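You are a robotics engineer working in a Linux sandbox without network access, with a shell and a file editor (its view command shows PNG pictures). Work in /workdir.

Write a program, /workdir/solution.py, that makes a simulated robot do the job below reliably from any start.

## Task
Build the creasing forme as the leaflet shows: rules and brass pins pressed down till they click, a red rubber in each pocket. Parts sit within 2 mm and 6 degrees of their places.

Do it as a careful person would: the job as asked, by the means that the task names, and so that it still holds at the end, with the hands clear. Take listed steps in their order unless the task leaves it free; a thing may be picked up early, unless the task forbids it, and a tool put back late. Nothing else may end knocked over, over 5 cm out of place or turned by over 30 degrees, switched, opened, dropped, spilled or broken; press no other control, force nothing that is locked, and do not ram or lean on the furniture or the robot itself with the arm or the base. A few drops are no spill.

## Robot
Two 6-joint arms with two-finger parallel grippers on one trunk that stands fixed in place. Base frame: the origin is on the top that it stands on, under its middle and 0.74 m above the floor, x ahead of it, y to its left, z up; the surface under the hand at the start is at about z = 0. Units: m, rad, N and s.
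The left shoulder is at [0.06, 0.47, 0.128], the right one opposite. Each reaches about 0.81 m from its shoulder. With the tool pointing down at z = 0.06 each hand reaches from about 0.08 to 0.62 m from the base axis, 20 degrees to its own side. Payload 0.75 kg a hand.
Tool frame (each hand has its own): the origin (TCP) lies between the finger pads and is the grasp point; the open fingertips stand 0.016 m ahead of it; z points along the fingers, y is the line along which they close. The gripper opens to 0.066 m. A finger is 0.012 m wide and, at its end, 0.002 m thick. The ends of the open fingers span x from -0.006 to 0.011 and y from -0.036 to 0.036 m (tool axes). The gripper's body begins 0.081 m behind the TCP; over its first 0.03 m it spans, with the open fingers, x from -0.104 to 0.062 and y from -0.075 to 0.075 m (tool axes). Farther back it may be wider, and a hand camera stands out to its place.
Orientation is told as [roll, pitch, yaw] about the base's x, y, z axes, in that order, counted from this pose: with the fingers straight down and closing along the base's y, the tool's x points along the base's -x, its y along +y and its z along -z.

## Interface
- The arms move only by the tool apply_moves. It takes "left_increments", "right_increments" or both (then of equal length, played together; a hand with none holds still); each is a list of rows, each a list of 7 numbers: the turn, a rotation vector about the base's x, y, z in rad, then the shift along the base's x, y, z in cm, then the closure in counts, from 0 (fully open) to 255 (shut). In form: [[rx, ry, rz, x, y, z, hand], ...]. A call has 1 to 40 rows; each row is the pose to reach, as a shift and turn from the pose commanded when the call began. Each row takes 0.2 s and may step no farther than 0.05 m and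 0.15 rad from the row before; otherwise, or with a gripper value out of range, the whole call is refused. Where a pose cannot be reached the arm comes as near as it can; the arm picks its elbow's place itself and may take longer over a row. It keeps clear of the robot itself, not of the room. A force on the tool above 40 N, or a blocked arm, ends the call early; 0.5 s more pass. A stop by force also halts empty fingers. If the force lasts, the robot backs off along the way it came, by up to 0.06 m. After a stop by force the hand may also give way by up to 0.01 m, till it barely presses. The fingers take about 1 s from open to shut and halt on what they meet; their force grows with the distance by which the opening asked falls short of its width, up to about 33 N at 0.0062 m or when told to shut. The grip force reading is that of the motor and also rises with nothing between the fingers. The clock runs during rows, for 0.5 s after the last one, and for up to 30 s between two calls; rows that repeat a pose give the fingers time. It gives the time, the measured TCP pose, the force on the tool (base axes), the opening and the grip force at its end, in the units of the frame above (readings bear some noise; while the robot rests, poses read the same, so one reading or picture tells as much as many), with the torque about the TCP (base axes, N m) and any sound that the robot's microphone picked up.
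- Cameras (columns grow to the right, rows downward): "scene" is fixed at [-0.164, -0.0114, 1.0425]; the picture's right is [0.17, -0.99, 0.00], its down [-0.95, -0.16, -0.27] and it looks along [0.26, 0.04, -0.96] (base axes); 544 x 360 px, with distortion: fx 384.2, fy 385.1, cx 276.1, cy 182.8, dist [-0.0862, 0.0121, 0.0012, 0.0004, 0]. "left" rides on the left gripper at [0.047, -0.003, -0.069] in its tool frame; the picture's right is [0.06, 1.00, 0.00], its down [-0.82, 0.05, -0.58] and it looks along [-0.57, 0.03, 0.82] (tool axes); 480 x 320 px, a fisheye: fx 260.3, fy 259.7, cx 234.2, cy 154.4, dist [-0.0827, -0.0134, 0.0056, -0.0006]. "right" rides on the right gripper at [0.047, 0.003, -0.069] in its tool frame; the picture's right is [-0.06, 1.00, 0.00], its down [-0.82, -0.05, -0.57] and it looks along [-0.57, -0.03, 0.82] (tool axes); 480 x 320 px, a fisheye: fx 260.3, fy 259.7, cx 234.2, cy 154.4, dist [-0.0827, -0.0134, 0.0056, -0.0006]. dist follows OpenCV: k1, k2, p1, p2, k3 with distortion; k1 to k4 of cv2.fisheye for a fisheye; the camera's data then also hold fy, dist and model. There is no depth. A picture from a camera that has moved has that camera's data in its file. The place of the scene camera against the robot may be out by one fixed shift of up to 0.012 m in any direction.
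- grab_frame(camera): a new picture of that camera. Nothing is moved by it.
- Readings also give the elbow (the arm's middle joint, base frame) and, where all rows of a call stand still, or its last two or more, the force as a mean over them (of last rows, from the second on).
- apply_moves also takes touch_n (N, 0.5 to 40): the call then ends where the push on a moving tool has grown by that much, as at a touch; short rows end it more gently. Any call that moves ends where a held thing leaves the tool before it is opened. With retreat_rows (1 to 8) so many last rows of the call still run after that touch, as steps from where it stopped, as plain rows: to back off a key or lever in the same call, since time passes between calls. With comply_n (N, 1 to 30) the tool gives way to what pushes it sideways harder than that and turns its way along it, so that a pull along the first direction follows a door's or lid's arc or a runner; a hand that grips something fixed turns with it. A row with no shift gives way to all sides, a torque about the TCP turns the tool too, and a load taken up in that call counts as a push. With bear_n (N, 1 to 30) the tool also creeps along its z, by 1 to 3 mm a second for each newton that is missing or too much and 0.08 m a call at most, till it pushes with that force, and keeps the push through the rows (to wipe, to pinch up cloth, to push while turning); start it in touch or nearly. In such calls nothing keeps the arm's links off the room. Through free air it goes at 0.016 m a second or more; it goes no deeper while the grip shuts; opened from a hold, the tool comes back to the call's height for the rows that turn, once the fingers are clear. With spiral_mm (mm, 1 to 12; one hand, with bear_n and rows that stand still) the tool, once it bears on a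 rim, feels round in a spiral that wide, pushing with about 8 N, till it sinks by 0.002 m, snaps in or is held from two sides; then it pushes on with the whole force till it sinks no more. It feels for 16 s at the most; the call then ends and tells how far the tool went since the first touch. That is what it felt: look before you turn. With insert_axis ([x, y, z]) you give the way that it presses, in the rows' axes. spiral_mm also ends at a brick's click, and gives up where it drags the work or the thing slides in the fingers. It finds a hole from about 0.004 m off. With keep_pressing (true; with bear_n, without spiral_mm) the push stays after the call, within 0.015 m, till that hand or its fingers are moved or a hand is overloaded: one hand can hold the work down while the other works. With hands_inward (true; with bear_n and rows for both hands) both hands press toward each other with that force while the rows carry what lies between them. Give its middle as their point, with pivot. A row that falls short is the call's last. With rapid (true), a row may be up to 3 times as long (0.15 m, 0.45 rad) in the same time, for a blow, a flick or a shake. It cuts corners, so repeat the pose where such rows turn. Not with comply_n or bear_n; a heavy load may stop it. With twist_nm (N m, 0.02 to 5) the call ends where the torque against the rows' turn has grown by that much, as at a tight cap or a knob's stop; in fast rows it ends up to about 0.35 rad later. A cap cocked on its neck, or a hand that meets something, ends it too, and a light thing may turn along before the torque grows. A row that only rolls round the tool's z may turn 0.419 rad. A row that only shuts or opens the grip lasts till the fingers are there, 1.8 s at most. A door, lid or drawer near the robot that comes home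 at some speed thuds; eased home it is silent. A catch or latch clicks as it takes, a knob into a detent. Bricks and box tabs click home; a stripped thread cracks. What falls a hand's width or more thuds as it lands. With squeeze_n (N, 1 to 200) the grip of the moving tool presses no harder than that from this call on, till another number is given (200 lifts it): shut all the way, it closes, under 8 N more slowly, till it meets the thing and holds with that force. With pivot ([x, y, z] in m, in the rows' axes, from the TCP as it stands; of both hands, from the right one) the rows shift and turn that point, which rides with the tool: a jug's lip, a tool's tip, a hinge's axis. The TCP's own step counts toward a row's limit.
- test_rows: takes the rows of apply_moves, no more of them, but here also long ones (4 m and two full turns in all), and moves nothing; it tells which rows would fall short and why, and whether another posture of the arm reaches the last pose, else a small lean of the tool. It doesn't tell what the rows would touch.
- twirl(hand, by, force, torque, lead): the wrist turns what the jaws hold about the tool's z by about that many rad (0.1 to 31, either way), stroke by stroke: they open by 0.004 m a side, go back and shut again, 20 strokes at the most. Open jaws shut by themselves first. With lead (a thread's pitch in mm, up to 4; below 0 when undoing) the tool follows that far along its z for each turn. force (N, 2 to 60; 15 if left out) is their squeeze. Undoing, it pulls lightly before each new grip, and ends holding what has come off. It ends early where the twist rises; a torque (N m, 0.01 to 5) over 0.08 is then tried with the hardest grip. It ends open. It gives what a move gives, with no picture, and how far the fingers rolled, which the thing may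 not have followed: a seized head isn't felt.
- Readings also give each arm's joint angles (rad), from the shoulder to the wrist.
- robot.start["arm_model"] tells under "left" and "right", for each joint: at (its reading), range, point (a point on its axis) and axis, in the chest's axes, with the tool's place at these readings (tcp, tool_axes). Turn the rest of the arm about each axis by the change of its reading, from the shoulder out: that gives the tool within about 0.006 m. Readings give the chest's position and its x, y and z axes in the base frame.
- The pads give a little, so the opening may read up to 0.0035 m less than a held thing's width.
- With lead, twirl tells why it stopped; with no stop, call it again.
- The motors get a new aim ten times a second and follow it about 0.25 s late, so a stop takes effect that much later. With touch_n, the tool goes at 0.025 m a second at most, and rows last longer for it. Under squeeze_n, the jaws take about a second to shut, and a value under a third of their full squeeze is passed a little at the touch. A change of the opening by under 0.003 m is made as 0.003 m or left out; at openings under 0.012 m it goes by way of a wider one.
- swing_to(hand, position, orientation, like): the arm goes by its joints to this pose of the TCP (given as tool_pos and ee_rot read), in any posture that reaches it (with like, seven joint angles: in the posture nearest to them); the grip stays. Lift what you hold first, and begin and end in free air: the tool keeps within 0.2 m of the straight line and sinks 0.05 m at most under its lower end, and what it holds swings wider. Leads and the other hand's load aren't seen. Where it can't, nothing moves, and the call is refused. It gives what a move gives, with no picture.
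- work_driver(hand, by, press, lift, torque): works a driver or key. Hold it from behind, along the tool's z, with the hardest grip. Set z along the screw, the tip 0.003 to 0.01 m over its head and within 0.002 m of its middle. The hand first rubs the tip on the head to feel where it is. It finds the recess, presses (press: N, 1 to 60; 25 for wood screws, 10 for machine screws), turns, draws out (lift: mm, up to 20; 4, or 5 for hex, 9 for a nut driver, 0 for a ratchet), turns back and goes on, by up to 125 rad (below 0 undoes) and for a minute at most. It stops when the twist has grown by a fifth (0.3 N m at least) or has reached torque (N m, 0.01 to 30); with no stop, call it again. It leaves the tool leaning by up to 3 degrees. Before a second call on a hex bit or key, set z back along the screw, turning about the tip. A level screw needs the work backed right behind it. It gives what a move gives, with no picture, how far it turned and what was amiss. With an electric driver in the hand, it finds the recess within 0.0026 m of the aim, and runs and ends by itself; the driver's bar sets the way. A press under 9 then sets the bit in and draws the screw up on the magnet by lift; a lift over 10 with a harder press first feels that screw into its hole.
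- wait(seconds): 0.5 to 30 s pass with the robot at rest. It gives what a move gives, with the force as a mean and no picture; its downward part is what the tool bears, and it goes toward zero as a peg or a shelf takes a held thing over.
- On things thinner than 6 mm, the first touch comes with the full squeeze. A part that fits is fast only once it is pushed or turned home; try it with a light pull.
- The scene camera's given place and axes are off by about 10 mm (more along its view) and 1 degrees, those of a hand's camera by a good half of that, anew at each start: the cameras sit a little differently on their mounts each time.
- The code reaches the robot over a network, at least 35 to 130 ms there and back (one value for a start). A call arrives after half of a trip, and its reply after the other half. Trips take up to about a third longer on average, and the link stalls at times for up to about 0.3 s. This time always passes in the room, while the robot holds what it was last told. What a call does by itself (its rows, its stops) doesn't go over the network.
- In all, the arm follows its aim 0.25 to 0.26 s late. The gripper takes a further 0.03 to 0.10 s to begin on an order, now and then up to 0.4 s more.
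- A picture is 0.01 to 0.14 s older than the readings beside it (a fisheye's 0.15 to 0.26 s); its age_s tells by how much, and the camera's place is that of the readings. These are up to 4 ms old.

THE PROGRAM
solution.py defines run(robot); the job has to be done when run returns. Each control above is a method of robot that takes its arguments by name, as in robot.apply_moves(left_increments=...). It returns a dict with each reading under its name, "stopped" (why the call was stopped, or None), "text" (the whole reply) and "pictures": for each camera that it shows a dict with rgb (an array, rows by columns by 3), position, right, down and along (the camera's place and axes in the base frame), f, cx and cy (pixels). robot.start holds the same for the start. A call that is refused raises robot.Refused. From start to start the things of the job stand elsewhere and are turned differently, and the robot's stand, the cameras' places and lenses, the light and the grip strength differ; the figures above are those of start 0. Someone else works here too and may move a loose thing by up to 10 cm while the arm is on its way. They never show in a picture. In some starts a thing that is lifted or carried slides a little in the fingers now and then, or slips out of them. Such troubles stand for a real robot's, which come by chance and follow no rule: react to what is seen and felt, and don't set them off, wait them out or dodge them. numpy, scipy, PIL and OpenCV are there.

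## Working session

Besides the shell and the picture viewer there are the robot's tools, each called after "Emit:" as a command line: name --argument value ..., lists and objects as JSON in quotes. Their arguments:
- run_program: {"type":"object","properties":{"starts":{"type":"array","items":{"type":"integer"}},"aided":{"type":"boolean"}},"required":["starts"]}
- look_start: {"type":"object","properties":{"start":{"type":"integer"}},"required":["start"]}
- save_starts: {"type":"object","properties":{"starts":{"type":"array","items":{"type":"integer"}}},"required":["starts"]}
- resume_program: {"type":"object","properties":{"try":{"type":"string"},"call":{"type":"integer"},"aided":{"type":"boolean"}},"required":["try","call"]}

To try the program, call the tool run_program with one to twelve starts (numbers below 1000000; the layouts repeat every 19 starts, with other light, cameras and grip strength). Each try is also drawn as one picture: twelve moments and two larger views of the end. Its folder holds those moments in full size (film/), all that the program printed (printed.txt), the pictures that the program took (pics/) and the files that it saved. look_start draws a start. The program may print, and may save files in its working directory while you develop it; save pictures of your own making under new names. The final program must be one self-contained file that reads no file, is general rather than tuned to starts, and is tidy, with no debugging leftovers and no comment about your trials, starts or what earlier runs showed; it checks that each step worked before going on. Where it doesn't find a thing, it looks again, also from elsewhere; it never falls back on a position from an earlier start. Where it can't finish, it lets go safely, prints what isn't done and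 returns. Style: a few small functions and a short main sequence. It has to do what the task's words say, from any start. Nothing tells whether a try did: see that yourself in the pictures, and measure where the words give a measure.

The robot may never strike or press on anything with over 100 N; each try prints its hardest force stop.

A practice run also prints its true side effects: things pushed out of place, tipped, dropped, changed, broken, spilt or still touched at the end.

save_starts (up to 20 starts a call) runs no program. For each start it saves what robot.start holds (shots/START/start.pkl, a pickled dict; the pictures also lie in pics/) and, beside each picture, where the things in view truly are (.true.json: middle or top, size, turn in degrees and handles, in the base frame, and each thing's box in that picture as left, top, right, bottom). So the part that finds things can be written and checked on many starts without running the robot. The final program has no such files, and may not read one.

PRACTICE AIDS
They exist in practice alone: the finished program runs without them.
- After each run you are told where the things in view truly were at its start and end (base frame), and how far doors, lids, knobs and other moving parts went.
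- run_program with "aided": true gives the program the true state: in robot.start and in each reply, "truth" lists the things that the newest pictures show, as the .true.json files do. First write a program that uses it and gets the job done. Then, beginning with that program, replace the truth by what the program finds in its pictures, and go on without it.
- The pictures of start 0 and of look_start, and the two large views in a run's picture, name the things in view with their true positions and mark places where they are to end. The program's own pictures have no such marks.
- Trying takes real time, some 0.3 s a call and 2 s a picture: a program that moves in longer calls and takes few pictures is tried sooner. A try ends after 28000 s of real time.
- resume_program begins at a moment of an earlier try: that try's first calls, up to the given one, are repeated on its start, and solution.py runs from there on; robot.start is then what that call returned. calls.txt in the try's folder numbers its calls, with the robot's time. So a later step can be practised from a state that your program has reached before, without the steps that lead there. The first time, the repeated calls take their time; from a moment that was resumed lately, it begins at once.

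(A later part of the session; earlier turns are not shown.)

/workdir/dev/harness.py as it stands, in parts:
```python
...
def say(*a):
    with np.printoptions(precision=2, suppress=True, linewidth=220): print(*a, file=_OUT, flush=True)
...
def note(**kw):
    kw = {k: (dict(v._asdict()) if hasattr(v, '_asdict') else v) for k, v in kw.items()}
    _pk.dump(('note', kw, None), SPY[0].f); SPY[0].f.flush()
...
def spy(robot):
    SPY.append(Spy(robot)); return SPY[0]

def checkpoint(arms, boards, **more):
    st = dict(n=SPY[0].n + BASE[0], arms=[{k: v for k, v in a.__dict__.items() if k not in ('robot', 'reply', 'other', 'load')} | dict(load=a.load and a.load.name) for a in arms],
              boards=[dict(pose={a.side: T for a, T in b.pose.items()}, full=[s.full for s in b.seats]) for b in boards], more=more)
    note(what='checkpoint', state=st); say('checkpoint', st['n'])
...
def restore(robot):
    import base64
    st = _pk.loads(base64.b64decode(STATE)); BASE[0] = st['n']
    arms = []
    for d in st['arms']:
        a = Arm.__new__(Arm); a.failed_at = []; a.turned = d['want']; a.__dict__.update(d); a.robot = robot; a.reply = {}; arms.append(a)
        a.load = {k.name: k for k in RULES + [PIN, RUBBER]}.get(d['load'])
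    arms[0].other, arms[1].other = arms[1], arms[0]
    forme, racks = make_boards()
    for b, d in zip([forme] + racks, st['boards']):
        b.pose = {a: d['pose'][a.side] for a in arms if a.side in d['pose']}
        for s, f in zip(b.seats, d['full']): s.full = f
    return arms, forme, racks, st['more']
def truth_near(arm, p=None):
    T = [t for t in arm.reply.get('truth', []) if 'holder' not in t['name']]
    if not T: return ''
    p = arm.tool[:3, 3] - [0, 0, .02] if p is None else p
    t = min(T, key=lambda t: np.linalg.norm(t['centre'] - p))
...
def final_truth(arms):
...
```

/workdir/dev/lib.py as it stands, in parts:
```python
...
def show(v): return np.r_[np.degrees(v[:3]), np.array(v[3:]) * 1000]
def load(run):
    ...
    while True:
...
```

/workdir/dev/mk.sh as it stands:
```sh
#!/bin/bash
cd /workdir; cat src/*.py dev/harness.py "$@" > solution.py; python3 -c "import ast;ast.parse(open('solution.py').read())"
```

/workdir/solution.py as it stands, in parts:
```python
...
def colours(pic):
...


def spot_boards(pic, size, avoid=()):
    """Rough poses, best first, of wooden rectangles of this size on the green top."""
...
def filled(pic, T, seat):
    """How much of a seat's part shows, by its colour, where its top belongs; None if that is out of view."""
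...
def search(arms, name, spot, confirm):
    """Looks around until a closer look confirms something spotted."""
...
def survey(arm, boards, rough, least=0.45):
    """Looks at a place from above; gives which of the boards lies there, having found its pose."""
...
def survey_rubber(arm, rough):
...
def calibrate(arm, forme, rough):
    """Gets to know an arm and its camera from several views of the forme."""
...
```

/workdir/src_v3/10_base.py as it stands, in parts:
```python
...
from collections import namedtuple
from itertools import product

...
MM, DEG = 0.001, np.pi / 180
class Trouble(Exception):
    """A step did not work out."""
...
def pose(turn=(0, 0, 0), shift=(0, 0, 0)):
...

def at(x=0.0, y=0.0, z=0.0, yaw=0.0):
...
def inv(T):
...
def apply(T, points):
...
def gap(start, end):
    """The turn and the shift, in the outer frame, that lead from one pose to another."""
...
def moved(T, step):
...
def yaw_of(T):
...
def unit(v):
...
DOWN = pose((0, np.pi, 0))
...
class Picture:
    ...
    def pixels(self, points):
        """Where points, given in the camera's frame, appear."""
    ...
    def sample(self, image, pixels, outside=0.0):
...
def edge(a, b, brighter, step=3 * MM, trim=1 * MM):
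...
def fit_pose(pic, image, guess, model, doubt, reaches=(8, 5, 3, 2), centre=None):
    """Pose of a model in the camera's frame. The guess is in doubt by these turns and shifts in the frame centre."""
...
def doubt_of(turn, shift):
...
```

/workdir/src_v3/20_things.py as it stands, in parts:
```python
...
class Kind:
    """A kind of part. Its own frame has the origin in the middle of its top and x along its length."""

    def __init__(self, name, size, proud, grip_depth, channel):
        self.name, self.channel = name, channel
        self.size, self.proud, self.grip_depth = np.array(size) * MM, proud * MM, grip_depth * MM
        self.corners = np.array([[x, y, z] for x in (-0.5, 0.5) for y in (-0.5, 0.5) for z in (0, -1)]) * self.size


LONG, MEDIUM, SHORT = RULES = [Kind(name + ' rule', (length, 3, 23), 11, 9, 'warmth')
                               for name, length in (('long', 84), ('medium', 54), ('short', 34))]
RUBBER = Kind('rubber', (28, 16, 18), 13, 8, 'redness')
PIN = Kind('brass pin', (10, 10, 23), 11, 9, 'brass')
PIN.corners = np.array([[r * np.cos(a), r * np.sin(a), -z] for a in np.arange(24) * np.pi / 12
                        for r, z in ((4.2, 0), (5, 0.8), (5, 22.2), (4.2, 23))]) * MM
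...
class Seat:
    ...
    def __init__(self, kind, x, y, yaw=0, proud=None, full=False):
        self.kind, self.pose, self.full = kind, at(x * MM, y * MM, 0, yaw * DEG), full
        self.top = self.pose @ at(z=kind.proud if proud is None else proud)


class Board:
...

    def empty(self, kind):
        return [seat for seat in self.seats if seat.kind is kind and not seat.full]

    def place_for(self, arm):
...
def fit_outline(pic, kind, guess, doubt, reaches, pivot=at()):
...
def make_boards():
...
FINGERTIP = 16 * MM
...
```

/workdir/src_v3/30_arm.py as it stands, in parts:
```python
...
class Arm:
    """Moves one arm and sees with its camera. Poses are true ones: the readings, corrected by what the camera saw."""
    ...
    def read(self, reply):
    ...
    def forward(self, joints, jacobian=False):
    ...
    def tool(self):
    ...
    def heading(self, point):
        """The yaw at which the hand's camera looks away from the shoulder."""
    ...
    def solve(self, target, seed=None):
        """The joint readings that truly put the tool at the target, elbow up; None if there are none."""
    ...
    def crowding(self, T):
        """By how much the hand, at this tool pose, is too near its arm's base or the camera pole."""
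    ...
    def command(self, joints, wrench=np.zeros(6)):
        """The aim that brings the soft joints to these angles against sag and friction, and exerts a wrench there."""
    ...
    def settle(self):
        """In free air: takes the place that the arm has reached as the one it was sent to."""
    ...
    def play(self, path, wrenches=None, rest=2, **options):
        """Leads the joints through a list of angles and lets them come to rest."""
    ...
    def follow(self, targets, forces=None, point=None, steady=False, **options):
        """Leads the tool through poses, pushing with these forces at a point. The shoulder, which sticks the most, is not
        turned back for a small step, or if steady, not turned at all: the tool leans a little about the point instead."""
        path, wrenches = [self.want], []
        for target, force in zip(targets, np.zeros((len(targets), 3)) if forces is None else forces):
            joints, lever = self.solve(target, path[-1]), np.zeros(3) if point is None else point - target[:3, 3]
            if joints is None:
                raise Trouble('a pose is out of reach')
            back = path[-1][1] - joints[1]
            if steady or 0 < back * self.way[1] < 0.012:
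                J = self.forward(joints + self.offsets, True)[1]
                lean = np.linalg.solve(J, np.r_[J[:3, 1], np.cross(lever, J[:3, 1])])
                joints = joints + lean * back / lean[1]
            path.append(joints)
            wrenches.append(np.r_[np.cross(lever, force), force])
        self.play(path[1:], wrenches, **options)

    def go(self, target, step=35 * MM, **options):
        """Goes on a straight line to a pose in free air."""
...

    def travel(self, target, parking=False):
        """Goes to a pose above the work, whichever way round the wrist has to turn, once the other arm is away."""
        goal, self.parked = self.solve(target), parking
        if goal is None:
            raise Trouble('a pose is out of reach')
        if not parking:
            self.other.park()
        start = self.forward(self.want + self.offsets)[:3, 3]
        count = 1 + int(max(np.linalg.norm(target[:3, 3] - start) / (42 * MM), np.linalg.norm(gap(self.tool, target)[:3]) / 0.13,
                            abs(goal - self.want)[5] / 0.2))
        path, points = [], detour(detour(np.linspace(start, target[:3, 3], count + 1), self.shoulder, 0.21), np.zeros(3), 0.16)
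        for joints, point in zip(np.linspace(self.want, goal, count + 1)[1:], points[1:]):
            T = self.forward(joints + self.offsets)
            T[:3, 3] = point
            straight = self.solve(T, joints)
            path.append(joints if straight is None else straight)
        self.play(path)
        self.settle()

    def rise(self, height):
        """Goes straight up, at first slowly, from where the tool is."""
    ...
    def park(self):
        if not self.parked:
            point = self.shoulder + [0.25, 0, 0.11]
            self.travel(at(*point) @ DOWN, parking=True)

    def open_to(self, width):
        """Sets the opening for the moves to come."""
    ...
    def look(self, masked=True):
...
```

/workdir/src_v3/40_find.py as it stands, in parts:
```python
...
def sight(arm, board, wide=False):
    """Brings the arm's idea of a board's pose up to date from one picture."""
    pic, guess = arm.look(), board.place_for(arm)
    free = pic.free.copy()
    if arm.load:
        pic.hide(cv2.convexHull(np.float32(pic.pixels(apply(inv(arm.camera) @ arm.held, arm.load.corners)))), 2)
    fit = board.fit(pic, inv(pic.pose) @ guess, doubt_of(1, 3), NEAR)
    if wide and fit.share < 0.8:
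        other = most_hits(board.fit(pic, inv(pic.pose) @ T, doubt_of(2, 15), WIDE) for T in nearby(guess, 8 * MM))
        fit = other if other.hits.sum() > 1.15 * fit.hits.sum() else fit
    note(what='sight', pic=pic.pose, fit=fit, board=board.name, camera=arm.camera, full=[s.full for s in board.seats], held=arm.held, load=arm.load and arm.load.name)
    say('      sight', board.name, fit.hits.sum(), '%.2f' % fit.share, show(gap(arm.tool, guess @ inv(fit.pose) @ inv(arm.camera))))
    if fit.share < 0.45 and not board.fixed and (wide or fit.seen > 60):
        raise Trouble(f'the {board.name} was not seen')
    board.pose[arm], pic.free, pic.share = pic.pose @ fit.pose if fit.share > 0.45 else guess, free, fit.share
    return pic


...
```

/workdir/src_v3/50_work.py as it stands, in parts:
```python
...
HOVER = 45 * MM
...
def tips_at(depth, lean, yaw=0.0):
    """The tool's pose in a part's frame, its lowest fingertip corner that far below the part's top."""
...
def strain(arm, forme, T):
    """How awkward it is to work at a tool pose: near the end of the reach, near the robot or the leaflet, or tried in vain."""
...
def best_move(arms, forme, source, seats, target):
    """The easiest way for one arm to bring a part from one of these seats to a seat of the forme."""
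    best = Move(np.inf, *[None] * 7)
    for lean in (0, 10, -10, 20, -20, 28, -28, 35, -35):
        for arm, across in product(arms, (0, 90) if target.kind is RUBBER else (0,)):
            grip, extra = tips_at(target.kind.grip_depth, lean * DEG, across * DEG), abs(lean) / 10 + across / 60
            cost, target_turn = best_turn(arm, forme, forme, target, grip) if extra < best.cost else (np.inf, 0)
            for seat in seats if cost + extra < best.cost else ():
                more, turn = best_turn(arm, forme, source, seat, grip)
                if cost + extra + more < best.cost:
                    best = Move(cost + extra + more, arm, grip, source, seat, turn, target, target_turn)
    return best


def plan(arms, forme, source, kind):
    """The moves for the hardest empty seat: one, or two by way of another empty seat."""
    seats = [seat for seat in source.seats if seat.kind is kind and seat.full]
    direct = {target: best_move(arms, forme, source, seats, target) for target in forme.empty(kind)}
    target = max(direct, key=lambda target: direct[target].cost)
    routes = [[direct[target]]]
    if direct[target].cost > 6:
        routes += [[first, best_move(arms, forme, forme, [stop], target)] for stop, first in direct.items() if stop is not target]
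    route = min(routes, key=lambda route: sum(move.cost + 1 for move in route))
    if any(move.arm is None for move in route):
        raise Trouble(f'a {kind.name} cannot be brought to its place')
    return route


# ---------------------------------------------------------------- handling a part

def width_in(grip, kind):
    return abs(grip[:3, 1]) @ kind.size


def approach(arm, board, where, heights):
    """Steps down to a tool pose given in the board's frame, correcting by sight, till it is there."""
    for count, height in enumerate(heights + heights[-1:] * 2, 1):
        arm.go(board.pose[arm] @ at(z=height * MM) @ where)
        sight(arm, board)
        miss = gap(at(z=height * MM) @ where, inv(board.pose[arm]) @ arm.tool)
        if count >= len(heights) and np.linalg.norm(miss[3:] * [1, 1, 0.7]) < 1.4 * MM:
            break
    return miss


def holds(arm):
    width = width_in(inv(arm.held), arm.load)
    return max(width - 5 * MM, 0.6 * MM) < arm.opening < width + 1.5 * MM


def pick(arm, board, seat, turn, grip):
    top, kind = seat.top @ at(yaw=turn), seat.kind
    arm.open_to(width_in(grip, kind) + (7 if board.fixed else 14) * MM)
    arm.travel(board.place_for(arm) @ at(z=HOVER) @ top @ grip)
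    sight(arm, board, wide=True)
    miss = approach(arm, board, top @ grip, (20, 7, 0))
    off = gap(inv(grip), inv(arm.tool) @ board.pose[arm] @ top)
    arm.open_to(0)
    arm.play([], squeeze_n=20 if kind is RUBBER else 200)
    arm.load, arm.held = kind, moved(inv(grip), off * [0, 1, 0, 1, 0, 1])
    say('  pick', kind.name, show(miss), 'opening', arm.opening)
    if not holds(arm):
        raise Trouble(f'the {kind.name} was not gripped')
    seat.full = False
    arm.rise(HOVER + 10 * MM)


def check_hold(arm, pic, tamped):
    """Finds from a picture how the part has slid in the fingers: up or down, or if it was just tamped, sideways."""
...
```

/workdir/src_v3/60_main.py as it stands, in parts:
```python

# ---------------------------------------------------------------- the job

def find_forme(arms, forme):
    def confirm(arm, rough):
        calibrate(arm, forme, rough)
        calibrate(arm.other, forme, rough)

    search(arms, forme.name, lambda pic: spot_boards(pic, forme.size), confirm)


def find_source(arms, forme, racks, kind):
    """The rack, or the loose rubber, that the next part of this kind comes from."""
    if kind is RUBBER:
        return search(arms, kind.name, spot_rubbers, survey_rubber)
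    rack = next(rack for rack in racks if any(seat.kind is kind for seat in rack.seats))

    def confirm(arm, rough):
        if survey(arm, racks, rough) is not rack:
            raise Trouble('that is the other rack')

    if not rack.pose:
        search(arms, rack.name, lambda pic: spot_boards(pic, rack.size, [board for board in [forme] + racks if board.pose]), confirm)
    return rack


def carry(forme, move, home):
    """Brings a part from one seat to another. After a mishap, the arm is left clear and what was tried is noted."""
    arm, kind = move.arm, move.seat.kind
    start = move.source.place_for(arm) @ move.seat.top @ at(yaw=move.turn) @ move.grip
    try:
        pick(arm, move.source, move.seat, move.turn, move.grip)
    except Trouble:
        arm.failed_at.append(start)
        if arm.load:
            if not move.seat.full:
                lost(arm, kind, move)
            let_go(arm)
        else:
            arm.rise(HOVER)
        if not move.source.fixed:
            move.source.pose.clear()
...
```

```bash
cd /workdir && python3 - <<'E'
import re
def sub(f, a, b):
    s=open(f).read(); assert s.count(a)==1,(f,a,s.count(a)); open(f,'w').write(s.replace(a,b))
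# things
sub('src/20_things.py','''    def __init__(self, name, size, proud, grip_depth, channel):
        self.name, self.channel = name, channel
''','''    def __init__(self, name, size, proud, grip_depth, squeeze, tilt, channel):
        self.name, self.squeeze, self.tilt, self.channel = name, squeeze, np.array(tilt) * DEG, channel
''')
sub('src/20_things.py','''LONG, MEDIUM, SHORT = RULES = [Kind(name + ' rule', (length, 3, 23), 11, 9, 'warmth')
                               for name, length in (('long', 84), ('medium', 54), ('short', 34))]
RUBBER = Kind('rubber', (28, 16, 18), 13, 8, 'redness')
PIN = Kind('brass pin', (10, 10, 23), 11, 9, 'brass')
''','''LONG = Kind('long rule', (84, 3, 23), 11, 9, 200, (12, 6), 'warmth')
MEDIUM = Kind('medium rule', (54, 3, 23), 11, 9, 200, (10, 8), 'warmth')
SHORT = Kind('short rule', (34, 3, 23), 11, 9, 200, (10, 10), 'warmth')
RUBBER = Kind('rubber', (28, 16, 18), 13, 8, 20, (14, 8), 'redness')
PIN = Kind('brass pin', (10, 10, 23), 11, 9, 200, (15, 0), 'brass')
RULES = [LONG, MEDIUM, SHORT]
''')
sub('src/20_things.py','''        self.kind, self.pose, self.full = kind, at(x * MM, y * MM, 0, yaw * DEG), full
        self.top = self.pose @ at(z=kind.proud if proud is None else proud)
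''','''        self.kind, self.pose, self.full, self.fast = kind, at(x * MM, y * MM, 0, yaw * DEG), full, False
        self.top = self.pose @ at(z=kind.proud if proud is None else proud)
        outward = 1 if self.pose[:3, 3] @ self.pose[:3, 1] > 0 else -1
        self.beside = self.pose @ {RUBBER: at(x=22 * MM), PIN: at(y=14 * MM)}.get(kind, at(y=8 * MM * outward))
''')
# arm
sub('src/30_arm.py','''turned back for a small step, or if steady, not turned at all: the tool leans a little about the point instead."""''',
'''turned back for a small step, or if steady, either way: the tool leans a little about the point instead."""''')
sub('src/30_arm.py','if steady or 0 < back * self.way[1] < 0.012:','if abs(back) < 0.03 if steady else 0 < back * self.way[1] < 0.012:')
# find
sub('src/40_find.py','''    if fit.share < 0.45 and not board.fixed and (wide or fit.seen > 60):
        raise Trouble(f'the {board.name} was not seen')
    board.pose[arm], pic.free, pic.share = pic.pose @ fit.pose if fit.share > 0.45 else guess, free, fit.share
''','''    seen = fit.share > 0.45 or fit.hits.sum() > 45 and not wide
    if not seen and not board.fixed and (wide or fit.seen > 60):
        raise Trouble(f'the {board.name} was not seen')
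    board.pose[arm], pic.free, pic.share = pic.pose @ fit.pose if seen else guess, free, fit.share
''')
s=open('src/50_work.py').read()
head=s[:s.index('# ---------------------------------------------------------------- handling a part')]
head=head.replace("grip, extra = tips_at(target.kind.grip_depth, lean * DEG, across * DEG), abs(lean) / 10 + across / 60",
 "grip = tips_at(target.kind.grip_depth + abs(lean) / 20 * MM, lean * DEG, across * DEG)\n            extra = abs(lean) / 10 + across / 60")
body='''# ---------------------------------------------------------------- handling a part

def width_in(grip, kind):
    return abs(grip[:3, 1]) @ kind.size


def approach(arm, board, where, heights):
    """Steps down to a tool pose given in the board's frame, correcting by sight, till it is there."""
    for count, height in enumerate(heights + heights[-1:] * 2, 1):
        arm.go(board.pose[arm] @ at(z=height * MM) @ where)
        sight(arm, board)
        miss = gap(at(z=height * MM) @ where, inv(board.pose[arm]) @ arm.tool)
        if count >= len(heights) and np.linalg.norm(miss[3:] * [1, 1, 0.7]) < 1.4 * MM:
            break
    return miss


def holds(arm):
    width = arm.load and width_in(inv(arm.held), arm.load)
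    return bool(width) and max(width - 5 * MM, 0.6 * MM) < arm.opening < width + 1.5 * MM


def close_on(arm, kind, top, grip):
    """Shuts the fingers on the part whose top is at this pose."""
    off = gap(inv(grip), inv(arm.tool) @ top)
    arm.open_to(0)
    arm.play([], squeeze_n=kind.squeeze)
    arm.load, arm.held = kind, moved(inv(grip), off * [0, 1, 0, 1, 0, 1])
    say('  closed', kind.name, show(off), 'opening', arm.opening)
    if not holds(arm):
        raise Trouble(f'the {kind.name} was not gripped')


def let_go(arm, play=7 * MM):
    arm.open_to(width_in(inv(arm.held), arm.load) + play)
    arm.load = arm.held = None
    arm.play([])


def pick(arm, board, seat, turn, grip):
    top = seat.top @ at(yaw=turn)
    arm.open_to(width_in(grip, seat.kind) + (7 if board.fixed else 14) * MM)
    arm.travel(board.place_for(arm) @ at(z=HOVER) @ top @ grip)
    sight(arm, board, wide=True)
    approach(arm, board, top @ grip, (20, 7, 0))
    close_on(arm, seat.kind, board.pose[arm] @ top, grip)
    seat.full = False
    arm.rise(HOVER + 10 * MM)


def check_hold(arm, pic, tamped):
    """Finds from a picture how the part has slid in the fingers: up or down, or if it was just tamped, sideways."""
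    kind, guess = arm.load, inv(arm.camera) @ arm.held
    if not holds(arm):
        raise Trouble(f'the {kind.name} is no longer held')
    spread = np.maximum((1 - abs(arm.held[1, :3])) * ((2, 2, 0) if tamped else (1, 1, 3) if kind in RULES else (0, 0, 3)), 0.02)
    if kind in RULES:
        half = kind.size[0] / 2
        ends = np.vstack([edge([s * half, -0.8 * MM, 0], [s * half, 0.8 * MM, 0], [s, 0, 0], 0.2 * MM, 0) for s in (1, -1)])
        fit = fit_pose(pic, pic.warmth, guess, ends, doubt_of(0.01, spread), (10, 4, 2), guess)
    else:
        fit = fit_outline(pic, kind, guess, doubt_of((0.01, 8 if kind is PIN else 0.01, 0.01), spread), (10, 5, 3, 2), at(z=-5 * MM))
    note(what='hold', fit=fit, camera=arm.camera, held=arm.held, load=kind.name)
    say('  hold', fit.hits.sum(), show(gap(at(), inv(guess) @ fit.pose)), truth_near(arm))
    arm.held = arm.camera @ fit.pose


def foot_of(arm, mouth):
    """The pose of the held part's underside, seen from a seat's mouth."""
    return inv(mouth) @ arm.tool @ arm.held @ at(z=-arm.load.size[2])


def tool_for(arm, foot):
    return foot @ at(z=arm.load.size[2]) @ inv(arm.held)


def tamp(arm, forme, beside):
    """Presses the lightly held part flat on the board, which levels it in the fingers and shows how deep it sits in them."""
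    approach(arm, forme, tool_for(arm, beside), (9,))
    spot, heights, shares = forme.pose[arm] @ beside, np.array([5, 2, 0, -1, -2]) * MM, np.linspace(0, 1, 5)
    for _ in range(3):
        before = foot_of(arm, spot)[2, 3]
        arm.follow([tool_for(arm, spot @ at(z=z)) for z in heights], np.outer(shares, [0, 0, -4]), spot[:3, 3], squeeze_n=8)
        now = foot_of(arm, spot)[2, 3]
        say('    down %.1f' % (now * 1000))
        if -2.5 * MM < now < 1.5 * MM or before - now < 1 * MM:
            break
        heights, shares = [min(now, heights[-1]) - 2 * MM], [1.25]
    arm.play([], squeeze_n=arm.load.squeeze)
    sight(arm, forme)
    foot = gap(at(), foot_of(arm, forme.pose[arm] @ beside))
    say('  tamp', show(foot), truth_near(arm))
    height, swing = arm.load.size[2], abs(arm.held[1, :3])
    arm.held = arm.held @ at(z=-height) @ pose(-foot[:3] * swing, (0, 0, -foot[5])) @ at(z=height)


def regrip(arm, forme, grip):
    """Lets the tamped part stand free between the fingers, and takes it anew."""
    kind, top = arm.load, inv(forme.pose[arm]) @ arm.tool @ arm.held
    top = at(*top[:2, 3], kind.size[2], yaw_of(top))
    arm.follow([arm.tool], rest=0)
    let_go(arm, 5 * MM)
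    arm.settle()
    approach(arm, forme, top @ grip, (0,))
    close_on(arm, kind, forme.pose[arm] @ top, grip)


# A part goes in corner first: the corner is swept against the seat's side and then its end, and the part is set upright.
# Each stage leads to a row, in so many steps, and is repeated lower down if the corner then stands higher than it should.
#                       shift (mm)       share of tilt  push (N)         steps  highest
#                       along across up  roll pitch     along across up
RULE_ENTRY = np.array([[-3.0, -1.7, 2.0, 1, 1, 0.0, 0.0, 0.0, 0, 0.0],
                       [-3.0, -1.7, -0.8, 1, 1, 0.0, 0.0, -0.6, 2, -0.1],
                       [-3.0, 0.5, -1.6, 1, 1, 0.0, 0.8, -1.1, 4, -0.6],
                       [-3.0, 0.0, -3.0, 0, 1, 0.0, 0.0, -0.4, 5, -2.0],
                       [1.2, 0.0, -3.2, 0, 1, 1.2, 0.0, -0.3, 3, -1.8],
                       [1.0, 0.0, -4.2, 0, 0, 1.0, 0.0, -0.9, 4, -1.5]])
BLOCK_ENTRY = np.array([[-2.0, -2.0, 2.0, 1, 1, 0.0, 0.0, 0.0, 0, 0.0],
                        [-2.0, -2.0, -1.8, 1, 1, 0.0, 0.0, -0.3, 3, -0.8],
                        [0.7, 0.7, -2.8, 1, 1, 0.4, 0.4, -0.7, 3, -1.4],
                        [0.3, 0.3, -3.0, 0, 0, 0.2, 0.2, -1.3, 4, -1.2]])


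def tilted(arm, mouth, way, step):
    """The tool pose for a step of an entry. The columns of way point along, across and up, toward the leading corner."""
    corner = way @ (arm.load.size * [0.5, 0.5, 0])
    roll, pitch = np.cross([0, 0, 1], way.T[1::-1]) * (arm.load.tilt * step[3:5])[:, None]
    return tool_for(arm, mouth @ pose(pitch, corner + way @ step[:3] * MM) @ pose(roll) @ at(*-corner))


def ways_in(arm, frame):
    """The ways within reach to lead the held part into the mouth at this pose, those toward the shoulder first."""
    if arm.load is PIN:
        ways = [at(yaw=arm.heading(frame[:3, 3]) - yaw_of(frame))[:3, :3] * [0, side, 1] for side in (1, -1)]
    else:
        inward = np.where((arm.shoulder - frame[:3, 3]) @ frame[:3, :2] > 0, 1, -1)
        ways = [np.diag([*inward * signs, 1]) for signs in ((1, 1), (1, -1), (-1, 1), (-1, -1))]
    found = []
    for way in ways:
        T = tilted(arm, frame, way, RULE_ENTRY[0])
        joints = arm.solve(at(z=12 * MM) @ T, arm.want)
        if joints is not None and joints[2] > min(0.8, arm.want[2] - 0.1):
            found.append((arm.crowding(T) // (6 * MM), len(found), way))
    if not found:
        raise Trouble(f'the {arm.load.name} cannot be tilted at its seat')
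    return [way for _, _, way in sorted(found)]


def enter(arm, forme, mouth, attempt):
    """Leads the held part into the mouth of its seat; at every other attempt, by another corner."""
    ways, stages = ways_in(arm, forme.pose[arm] @ mouth), RULE_ENTRY if arm.load in RULES else BLOCK_ENTRY
    way = ways[attempt % 2 * (attempt // 2 + 1) % len(ways)]
    corner, lower = way @ (arm.load.size * [0.5, 0.5, 0]), 0
    miss = approach(arm, forme, tilted(arm, mouth, way, stages[0]), (12, 6, 1))
    say('  enter', attempt, len(ways), np.diag(way)[:2], 'q2 %.2f' % arm.joints[2], 'miss', show(miss)[3:])
    for start, end in zip(stages, stages[1:]):
        tilting = end[3:5].any()
        for _ in range(3 if tilting else 1):
            frame, steps = forme.pose[arm] @ mouth, np.linspace(start, end, int(end[8]) + 1)[1:]
            targets = [at(z=-lower * MM) @ tilted(arm, frame, way, step) for step in steps]
            arm.follow(targets, steps[:, 5:8] @ (frame[:3, :3] @ way).T, apply(frame, corner), steady=tilting)
            sight(arm, forme)
            along, across, up = (apply(foot_of(arm, forme.pose[arm] @ mouth), corner) - corner) @ way / MM
            say('    stage', np.array([along, across, up]), 'low %.1f' % lower, truth_near(arm))
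            if max(along, across) > 3.5:
                raise Trouble('the corner slid over the seat')
            if up < end[9]:
                lower = min(lower, max(lower + up + 3.8, -1))
                break
            lower += min(up - end[9] + 0.5, 1.2)
        else:
            raise Trouble('the corner does not sink into the seat')


def push(arm, forme, mouth, home):
    """Pushes the held part down its seat in small steps, no harder than needed."""
    kind, force, before = arm.load, 1.5, -np.inf
    depth = kind.size[2] - kind.proud
    while True:
        frame = forme.pose[arm] @ mouth
        sunk = -foot_of(arm, frame)[2, 3]
        down = sunk > 0.72 * depth
        force = 1.5 * force + 1 if sunk - before < 0.7 * MM else max(force, 5.5 * (down and kind is not RUBBER))
        limit = 4 if kind is RUBBER or sunk < 1.2 * MM else 18 if down else 12 if kind is PIN else 6
        say('      push %.1f' % force, show(gap(at(), foot_of(arm, frame))), arm.reply[arm.side + '_ft_force'], arm.heard, truth_near(arm))
        if arm.clicked or force > limit or down and not home:
            break
        target, before = tool_for(arm, frame @ at(z=-min(sunk + max(1.5 * MM, sunk / 2), depth + 0.5 * MM))), sunk
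        arm.want = arm.turned = arm.joints
        arm.follow([target], [[0, 0, -force]], frame[:3, 3])
        if sunk < 6 * MM and not down:
            sight(arm, forme)
    say('  pushed %.1f sunk %.1f' % (force, sunk * 1000), arm.heard, truth_near(arm))
    arm.follow([arm.tool], rest=0)
    if not (down or arm.clicked):
        raise Trouble(f'the {kind.name} does not go down')


def make_ready(arm, forme, beside, grip, anew):
    """Brings the held part over the board, and makes sure of how it sits in the fingers."""
    arm.travel(forme.pose[arm] @ tool_for(arm, beside @ at(z=35 * MM)))
    check_hold(arm, sight(arm, forme, wide=True), False)
    tamp(arm, forme, beside)
    off = gap(grip @ at(z=FINGERTIP), inv(arm.held) @ at(z=FINGERTIP))
    say('  off', show(off))
    if anew or np.linalg.norm(off[:3]) > 9 * DEG or not -3 * MM < off[5] < 2.5 * MM:
        regrip(arm, forme, grip)
    arm.rise(22 * MM)
    arm.go(forme.pose[arm] @ tool_for(arm, beside @ at(z=22 * MM)))
    check_hold(arm, sight(arm, forme), True)


def place(arm, forme, seat, turn, grip, home):
    """Puts the held part in a seat of the forme and, if it is to stay there, presses it down."""
    mouth, arm.heard = seat.pose @ at(yaw=turn), ''
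    for attempt in range(12):
        try:
            make_ready(arm, forme, seat.beside @ at(yaw=turn), grip, attempt % 4 == 3)
            enter(arm, forme, mouth, attempt)
            push(arm, forme, mouth, home)
            break
        except Trouble as trouble:
            say('  failed', trouble)
            if arm.clicked:
                break
            if not holds(arm):
                raise
            arm.rise(30 * MM)
    else:
        raise Trouble(f'the {seat.kind.name} does not go in')
    let_go(arm)
    seat.full, seat.fast = True, arm.clicked or home and seat.kind is RUBBER
    arm.rise(HOVER)
    say('  placed', attempt, arm.heard, truth_near(arm, (forme.pose[arm] @ mouth)[:3, 3]))


def press_home(arms, forme, seat, along):
    """Presses a part down with the shut fingertips, so far along it from its middle, harder and harder till it clicks."""
    top = seat.top @ at(x=along * seat.kind.size[0])
    options = [(lean / 10 + 2 * np.cos(turn * DEG) ** 2, arm, top @ tips_at(0, lean * DEG, turn * DEG) @ at(x=-5 * MM * (lean > 0)))
               for arm in arms for lean in (0, 12, 24, 35) for turn in range(0, 360, 30)]
    _, arm, where = min(options, key=lambda o: o[0] + strain(o[1], forme, forme.pose[o[1]] @ o[2]))
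    arm.open_to(3 * MM)
    arm.travel(forme.pose[arm] @ at(z=35 * MM) @ where)
    arm.heard = ''
    try:
        sight(arm, forme, wide=True)
        approach(arm, forme, where, (12, 6))
        target, point = forme.pose[arm] @ where, apply(forme.pose[arm], top[:3, 3])
        arm.follow([at(z=height * MM) @ target for height in (3, 1)], rest=0)
        for force in (8, 14, 20, 26):
            arm.follow([at(z=0.5 * MM) @ target, target], [[0, 0, -force * share] for share in (0.7, 1)], point)
            say('  press', force, along, 'high %.1f' % (gap(target, arm.tool)[5] * 1000), arm.heard, arm.reply[arm.side + '_ft_force'], truth_near(arm))
            if arm.clicked or gap(target, arm.tool)[5] > 3.5 * MM:
                break
        arm.follow([arm.tool], rest=0)
    finally:
        seat.fast = arm.clicked
        arm.rise(HOVER)
'''
open('src/50_work.py','w').write(head+body)
E
grep -n "pad\|press" runs/026_start7/out.txt | head -20 | cut -c1-160
```

```text
122:  press 8 snap [-0.8, 1.6, 15.0] long c [0.175, -0.05, 0.017] y-90 t0 [0.005, 0.028] dz29.6
315:  press 8  [1.9, -0.9, 17.8] long c [0.175, 0.11, 0.018] y90 t2 [0.006, 0.029] dz28.8
317:  press 14 snap [0.7, 5.5, 16.3] long c [0.175, 0.11, 0.017] y90 t0 [0.005, 0.028] dz29.0
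511:  press 8  [3.3, 7.1, 30.2] medium [0.128, -0.021, 0.023] y90 t14 [0.005, 0.04] dz29.3
512:  press 14  [1.8, -0.1, 33.1] medium [0.128, -0.021, 0.023] y90 t14 [0.005, 0.04] dz30.2
514:  press failed stopped in row 4 (right hand): the force on the tool passed its limit at 41 N (the readings are from after the stop); the commanded pose is n
556:  press 8  [1.4, -7.3, 28.9] medium [0.128, -0.023, 0.023] y90 t14 [0.005, 0.041] dz29.4
557:  press 14  [-0.4, 4.2, 27.7] medium [0.128, -0.023, 0.023] y90 t14 [0.005, 0.041] dz29.4
559:  press failed stopped in row 4 (left hand): the force on the tool passed its limit at 41 N (the readings are from after the stop); the commanded pose is no
617:  press 8  [0.7, -7.5, 25.0] medium [0.128, -0.021, 0.023] y90 t14 [0.005, 0.04] dz29.9
618:  press 14  [-0.1, -3.3, 28.7] medium [0.128, -0.021, 0.023] y90 t14 [0.005, 0.04] dz29.9
620:  press failed stopped in row 4 (left hand): the force on the tool passed its limit at 40 N (the readings are from after the stop); the commanded pose is no
```

```bash
cd /workdir && python3 - <<'E'
def sub(f, a, b):
    s=open(f).read(); assert s.count(a)==1,(f,a,s.count(a)); open(f,'w').write(s.replace(a,b))
W='src/50_work.py'
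sub(W,'''    close_on(arm, seat.kind, board.pose[arm] @ top, grip)
    seat.full = False
    arm.rise(HOVER + 10 * MM)
''','''    seat.full = False
    close_on(arm, seat.kind, board.pose[arm] @ top, grip)


def draw_out(arm, rubber):
    """Draws a rubber that stands too near the arm's base out to a free place, the hand leaning away from the base."""
    pic, start = arm.look(), rubber.pose[arm][:3, 3]
    green, lanes = colours(pic)[1], []
    for turn in np.array([0, 20, -20, 40, -40, 55, -55]) * DEG:
        lane = at(*start[:2], 0, arm.heading(start) + turn)
        floor = apply(inv(pic.pose) @ lane, np.array([[x, y, 0] for x in range(30, 115, 6) for y in range(-30, 31, 6)]) * MM)
        lanes.append((pic.sample(green, pic.pixels(floor)).mean() - 0.02 * abs(turn), apply(lane, [75 * MM, 0, start[2]])))
    free, end = max(lanes, key=lambda lane: lane[0])
    say('draw out', start * 1000, end * 1000, [round(float(l[0]), 2) for l in lanes])
    if free < 0.93:
        raise Trouble('there is no room beside a rubber')
    first, last = (at(*point, arm.heading(point)) @ tips_at(11 * MM, -30 * DEG) for point in (start, end))
    arm.open_to(46 * MM)
    arm.travel(first @ at(z=-60 * MM))
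    sight(arm, rubber, wide=True)
    first = at(*rubber.pose[arm][:3, 3] - start) @ first
    out = (arm.forward(arm.command(arm.solve(first)))[:3, 3] - arm.shoulder) * [1, 1, 0]
    first[:3, 3] += unit(out) * max(0, 0.124 - np.linalg.norm(out))
    say('  radius', np.linalg.norm(out))
    arm.go(first, step=12 * MM)
    arm.open_to(0)
    arm.play([], squeeze_n=12)
    say('  opening', arm.opening, truth_near(arm))
    arm.follow([at(z=5 * MM) @ moved(first, gap(first, last) * share) for share in np.linspace(0, 1, 6)] + [last])
    arm.open_to(46 * MM)
    arm.play([])
    arm.rise(HOVER)
    return at(*end)
''')
sub(W,'''    mouth, arm.heard = seat.pose @ at(yaw=turn), ''
    for attempt in range(12):
        try:
            make_ready(arm, forme, seat.beside @ at(yaw=turn), grip, attempt % 4 == 3)
''','''    mouth, beside, arm.heard = seat.pose @ at(yaw=turn), seat.beside @ at(yaw=turn), ''
    for attempt in range(12):
        try:
            arm.rise(30 * MM if attempt else 55 * MM)
            make_ready(arm, forme, beside, grip, attempt % 4 == 3)
''')
sub(W,'''                raise
            arm.rise(30 * MM)
    else:
        raise''','''                raise
    else:
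        arm.rise(30 * MM)
        tamp(arm, forme, beside)
        raise''')
sub(W,'''    arm.heard = ''
    try:
        sight(arm, forme, wide=True)
        approach(arm, forme, where, (12, 6))
        target, point = forme.pose[arm] @ where, apply(forme.pose[arm], top[:3, 3])
        arm.follow([at(z=height * MM) @ target for height in (3, 1)], rest=0)
        for force in (8, 14, 20, 26):
            arm.follow([at(z=0.5 * MM) @ target, target], [[0, 0, -force * share] for share in (0.7, 1)], point)
            say('  press', force, along, 'high %.1f' % (gap(target, arm.tool)[5] * 1000), arm.heard, arm.reply[arm.side + '_ft_force'], truth_near(arm))
            if arm.clicked or gap(target, arm.tool)[5] > 3.5 * MM:
                break
        arm.follow([arm.tool], rest=0)
    finally:
        seat.fast = arm.clicked
        arm.rise(HOVER)
''','''    arm.heard = ''
    sight(arm, forme, wide=True)
    approach(arm, forme, where, (12, 6))
    target, point = forme.pose[arm] @ where, apply(forme.pose[arm], top[:3, 3])
    try:
        arm.follow([at(z=height * MM) @ target for height in (3, 1)], rest=0)
        for force in (8, 14, 20, 26):
            arm.follow([at(z=0.5 * MM) @ target, target], [[0, 0, -force * share] for share in (0.7, 1)], point)
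            say('  press', force, along, 'high %.1f' % (gap(target, arm.tool)[5] * 1000), arm.heard, arm.reply[arm.side + '_ft_force'], truth_near(arm))
            if arm.clicked:
                break
            if abs(gap(target, arm.tool)[5]) > 4 * MM:
                raise Trouble(f'the {seat.kind.name} does not stand in its seat')
    finally:
        seat.fast = arm.clicked
        arm.rise(HOVER)
''')
open('src/60_main.py','w').write('''

# ---------------------------------------------------------------- the job

def find_forme(arms, forme):
    def confirm(arm, rough):
        calibrate(arm, forme, rough)
        calibrate(arm.other, forme, rough)

    search(arms, forme.name, lambda pic: spot_boards(pic, forme.size), confirm)


def find_rubber(arms):
    def confirm(arm, rough):
        rubber = survey_rubber(arm, rough)
        if np.linalg.norm((rubber.pose[arm][:3, 3] - arm.shoulder)[:2]) < 0.148:
            rubber = survey_rubber(arm, draw_out(arm, rubber))
        return rubber

    return search(arms, RUBBER.name, spot_rubbers, confirm)


def find_rack(arms, forme, racks, kind):
    """The rack that the next part of this kind comes from. If it seems to have none left, it is looked over once more."""
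    rack = next(rack for rack in racks if rack.seats_for(kind))

    def confirm(arm, rough):
        if survey(arm, racks, rough) is not rack:
            raise Trouble('that is the other rack')
        if not any(seat.full for seat in rack.seats_for(kind)):
            pic = arm.look()
            for seat in rack.seats_for(kind):
                seat.full = (filled(pic, inv(pic.pose) @ rack.pose[arm], seat) or 0) > 0.4

    if not rack.pose or not any(seat.full for seat in rack.seats_for(kind)):
        rack.pose.clear()
        search(arms, rack.name, lambda pic: spot_boards(pic, rack.size, [board for board in [forme] + racks if board.pose]), confirm)
    return rack


def carry(forme, move, home):
    """Brings a part from one seat to another. One that leaves the fingers is next felt for in the nearer of the two."""
    arm, source = move.arm, move.source
    start = source.place_for(arm) @ move.seat.top @ at(yaw=move.turn) @ move.grip
    say(move.seat.kind.name, [(arm.side, round(float(move.cost), 1), round(np.degrees(np.arccos(-move.grip[2, 2]))), move.target.pose[:2, 3] * 1000)], home, arm.reply.get('clock'))
    try:
        pick(arm, source, move.seat, move.turn, move.grip)
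    except Trouble:
        arm.failed_at.append(start)
        if not source.fixed:
            source.pose.clear()
        raise
    try:
        place(arm, forme, move.target, move.target_turn, move.grip, home)
    except Trouble:
        say('LOST?', arm.opening, arm.heard, truth_lost(arm, move.seat.kind))
        for seat, T in ((move.target, forme.pose[arm] @ move.target.top), (move.seat, start)):
            seat.full |= np.linalg.norm(gap(T, arm.tool)[3:5]) < 30 * MM
        raise


def make_fast(arms, forme, seat):
    """Presses home a part that has not clicked; if it will not go, takes it out and puts it in again."""
    try:
        for along in {RUBBER: (), PIN: (0,)}.get(seat.kind, (0, 0.35, -0.35)):
            if not seat.fast:
                press_home(arms, forme, seat, along)
    except Trouble as trouble:
        say('  press failed', trouble)
    if not seat.fast:
        carry(forme, best_move(arms, forme, forme, [seat], seat), True)


def next_step(arms, forme, racks, kind):
    loose = [seat for seat in forme.seats_for(kind) if seat.full and not seat.fast]
    if loose:
        return make_fast(arms, forme, loose[0])
    route = plan(arms, forme, find_rubber(arms) if kind is RUBBER else find_rack(arms, forme, racks, kind), kind)
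    for move in route:
        carry(forme, move, move is route[-1])


def clear_away(arms):
    """Lets go of what the hands hold, and takes them off the work."""
    for arm in arms:
        for _ in range(3):
            with suppress(Trouble):
                if arm.load:
                    let_go(arm)
                if not arm.parked:
                    arm.rise(HOVER)
                    arm.park()


def fit_all(arms, forme, racks, kind):
    for _ in range(16):
        if all(seat.fast for seat in forme.seats_for(kind)):
            return
        checkpoint(arms, [forme] + racks)
        try:
            next_step(arms, forme, racks, kind)
        except Trouble as trouble:
            print(f'{kind.name}: {trouble}')
            say('TROUBLE', trouble)
            clear_away(arms)


def run(robot):
    robot = spy(robot)
    if 'STATE' in globals():
        arms, forme, racks = restore(robot)[:3]
    else:
        arms = [Arm(robot, side) for side in ('left', 'right')]
        arms[0].other, arms[1].other = arms[::-1]
        forme, racks = make_boards()
        find_forme(arms, forme)
    for kind in RULES + [RUBBER, PIN]:
        fit_all(arms, forme, racks, kind)
    clear_away(arms)
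    say('END', [seat.kind.name for seat in forme.seats if not seat.fast], final_truth(arms))
''')
sub('src/10_base.py','from itertools import product','from contextlib import suppress\nfrom itertools import product')
sub('src/20_things.py','''    def empty(self, kind):
        return [seat for seat in self.seats if seat.kind is kind and not seat.full]
''','''    def seats_for(self, kind):
        return [seat for seat in self.seats if seat.kind is kind]
''')
sub(W,'''    seats = [seat for seat in source.seats if seat.kind is kind and seat.full]
    direct = {target: best_move(arms, forme, source, seats, target) for target in forme.empty(kind)}
''','''    seats = [seat for seat in source.seats_for(kind) if seat.full]
    direct = {target: best_move(arms, forme, source, seats, target) for target in forme.seats_for(kind) if not target.full}
''')
A='src/30_arm.py'
sub(A,'''    def travel(self, target, parking=False):
        """Goes to a pose above the work, whichever way round the wrist has to turn, once the other arm is away."""
        goal, self.parked = self.solve(target), parking
''','''    def travel(self, target, parking=False):
        """Goes to a pose above the work, whichever way round the wrist has to turn, once the other arm is away."""
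        goal, self.parked = self.solve(target), False
''')
sub(A,'''            self.travel(at(*point) @ DOWN, parking=True)
''','''            self.travel(at(*point) @ DOWN, parking=True)
            self.parked = True
''')
H='dev/harness.py'
sub(H,"full=[s.full for s in b.seats]) for b in boards]","full=[s.full for s in b.seats], fast=[s.fast for s in b.seats]) for b in boards]")
sub(H,"        for s, f in zip(b.seats, d['full']): s.full = f\n","        for s, f, g in zip(b.seats, d['full'], d.get('fast', d['full'])): s.full = f; s.fast = g and b.fixed\n")
open(H,'a').write('''def truth_lost(arm, kind):
    arm.robot.wait(seconds=0.5)
    T = arm.robot.grab_frame(camera=arm.side).get('truth', [])
    return arm.tool[:3, 3], [(t['centre'], t['yaw'], t['tilt'], t['foot_top_z']) for t in T if kind.name.split()[0] in t['name'] and 'holder' not in t['name']]
''')
E
dev/mk.sh && python3 -m pyflakes solution.py 2>&1 | head; grep -n "TILT\|\.empty(" src/*.py
```

```text
python3.13: No module named pyflakes
```

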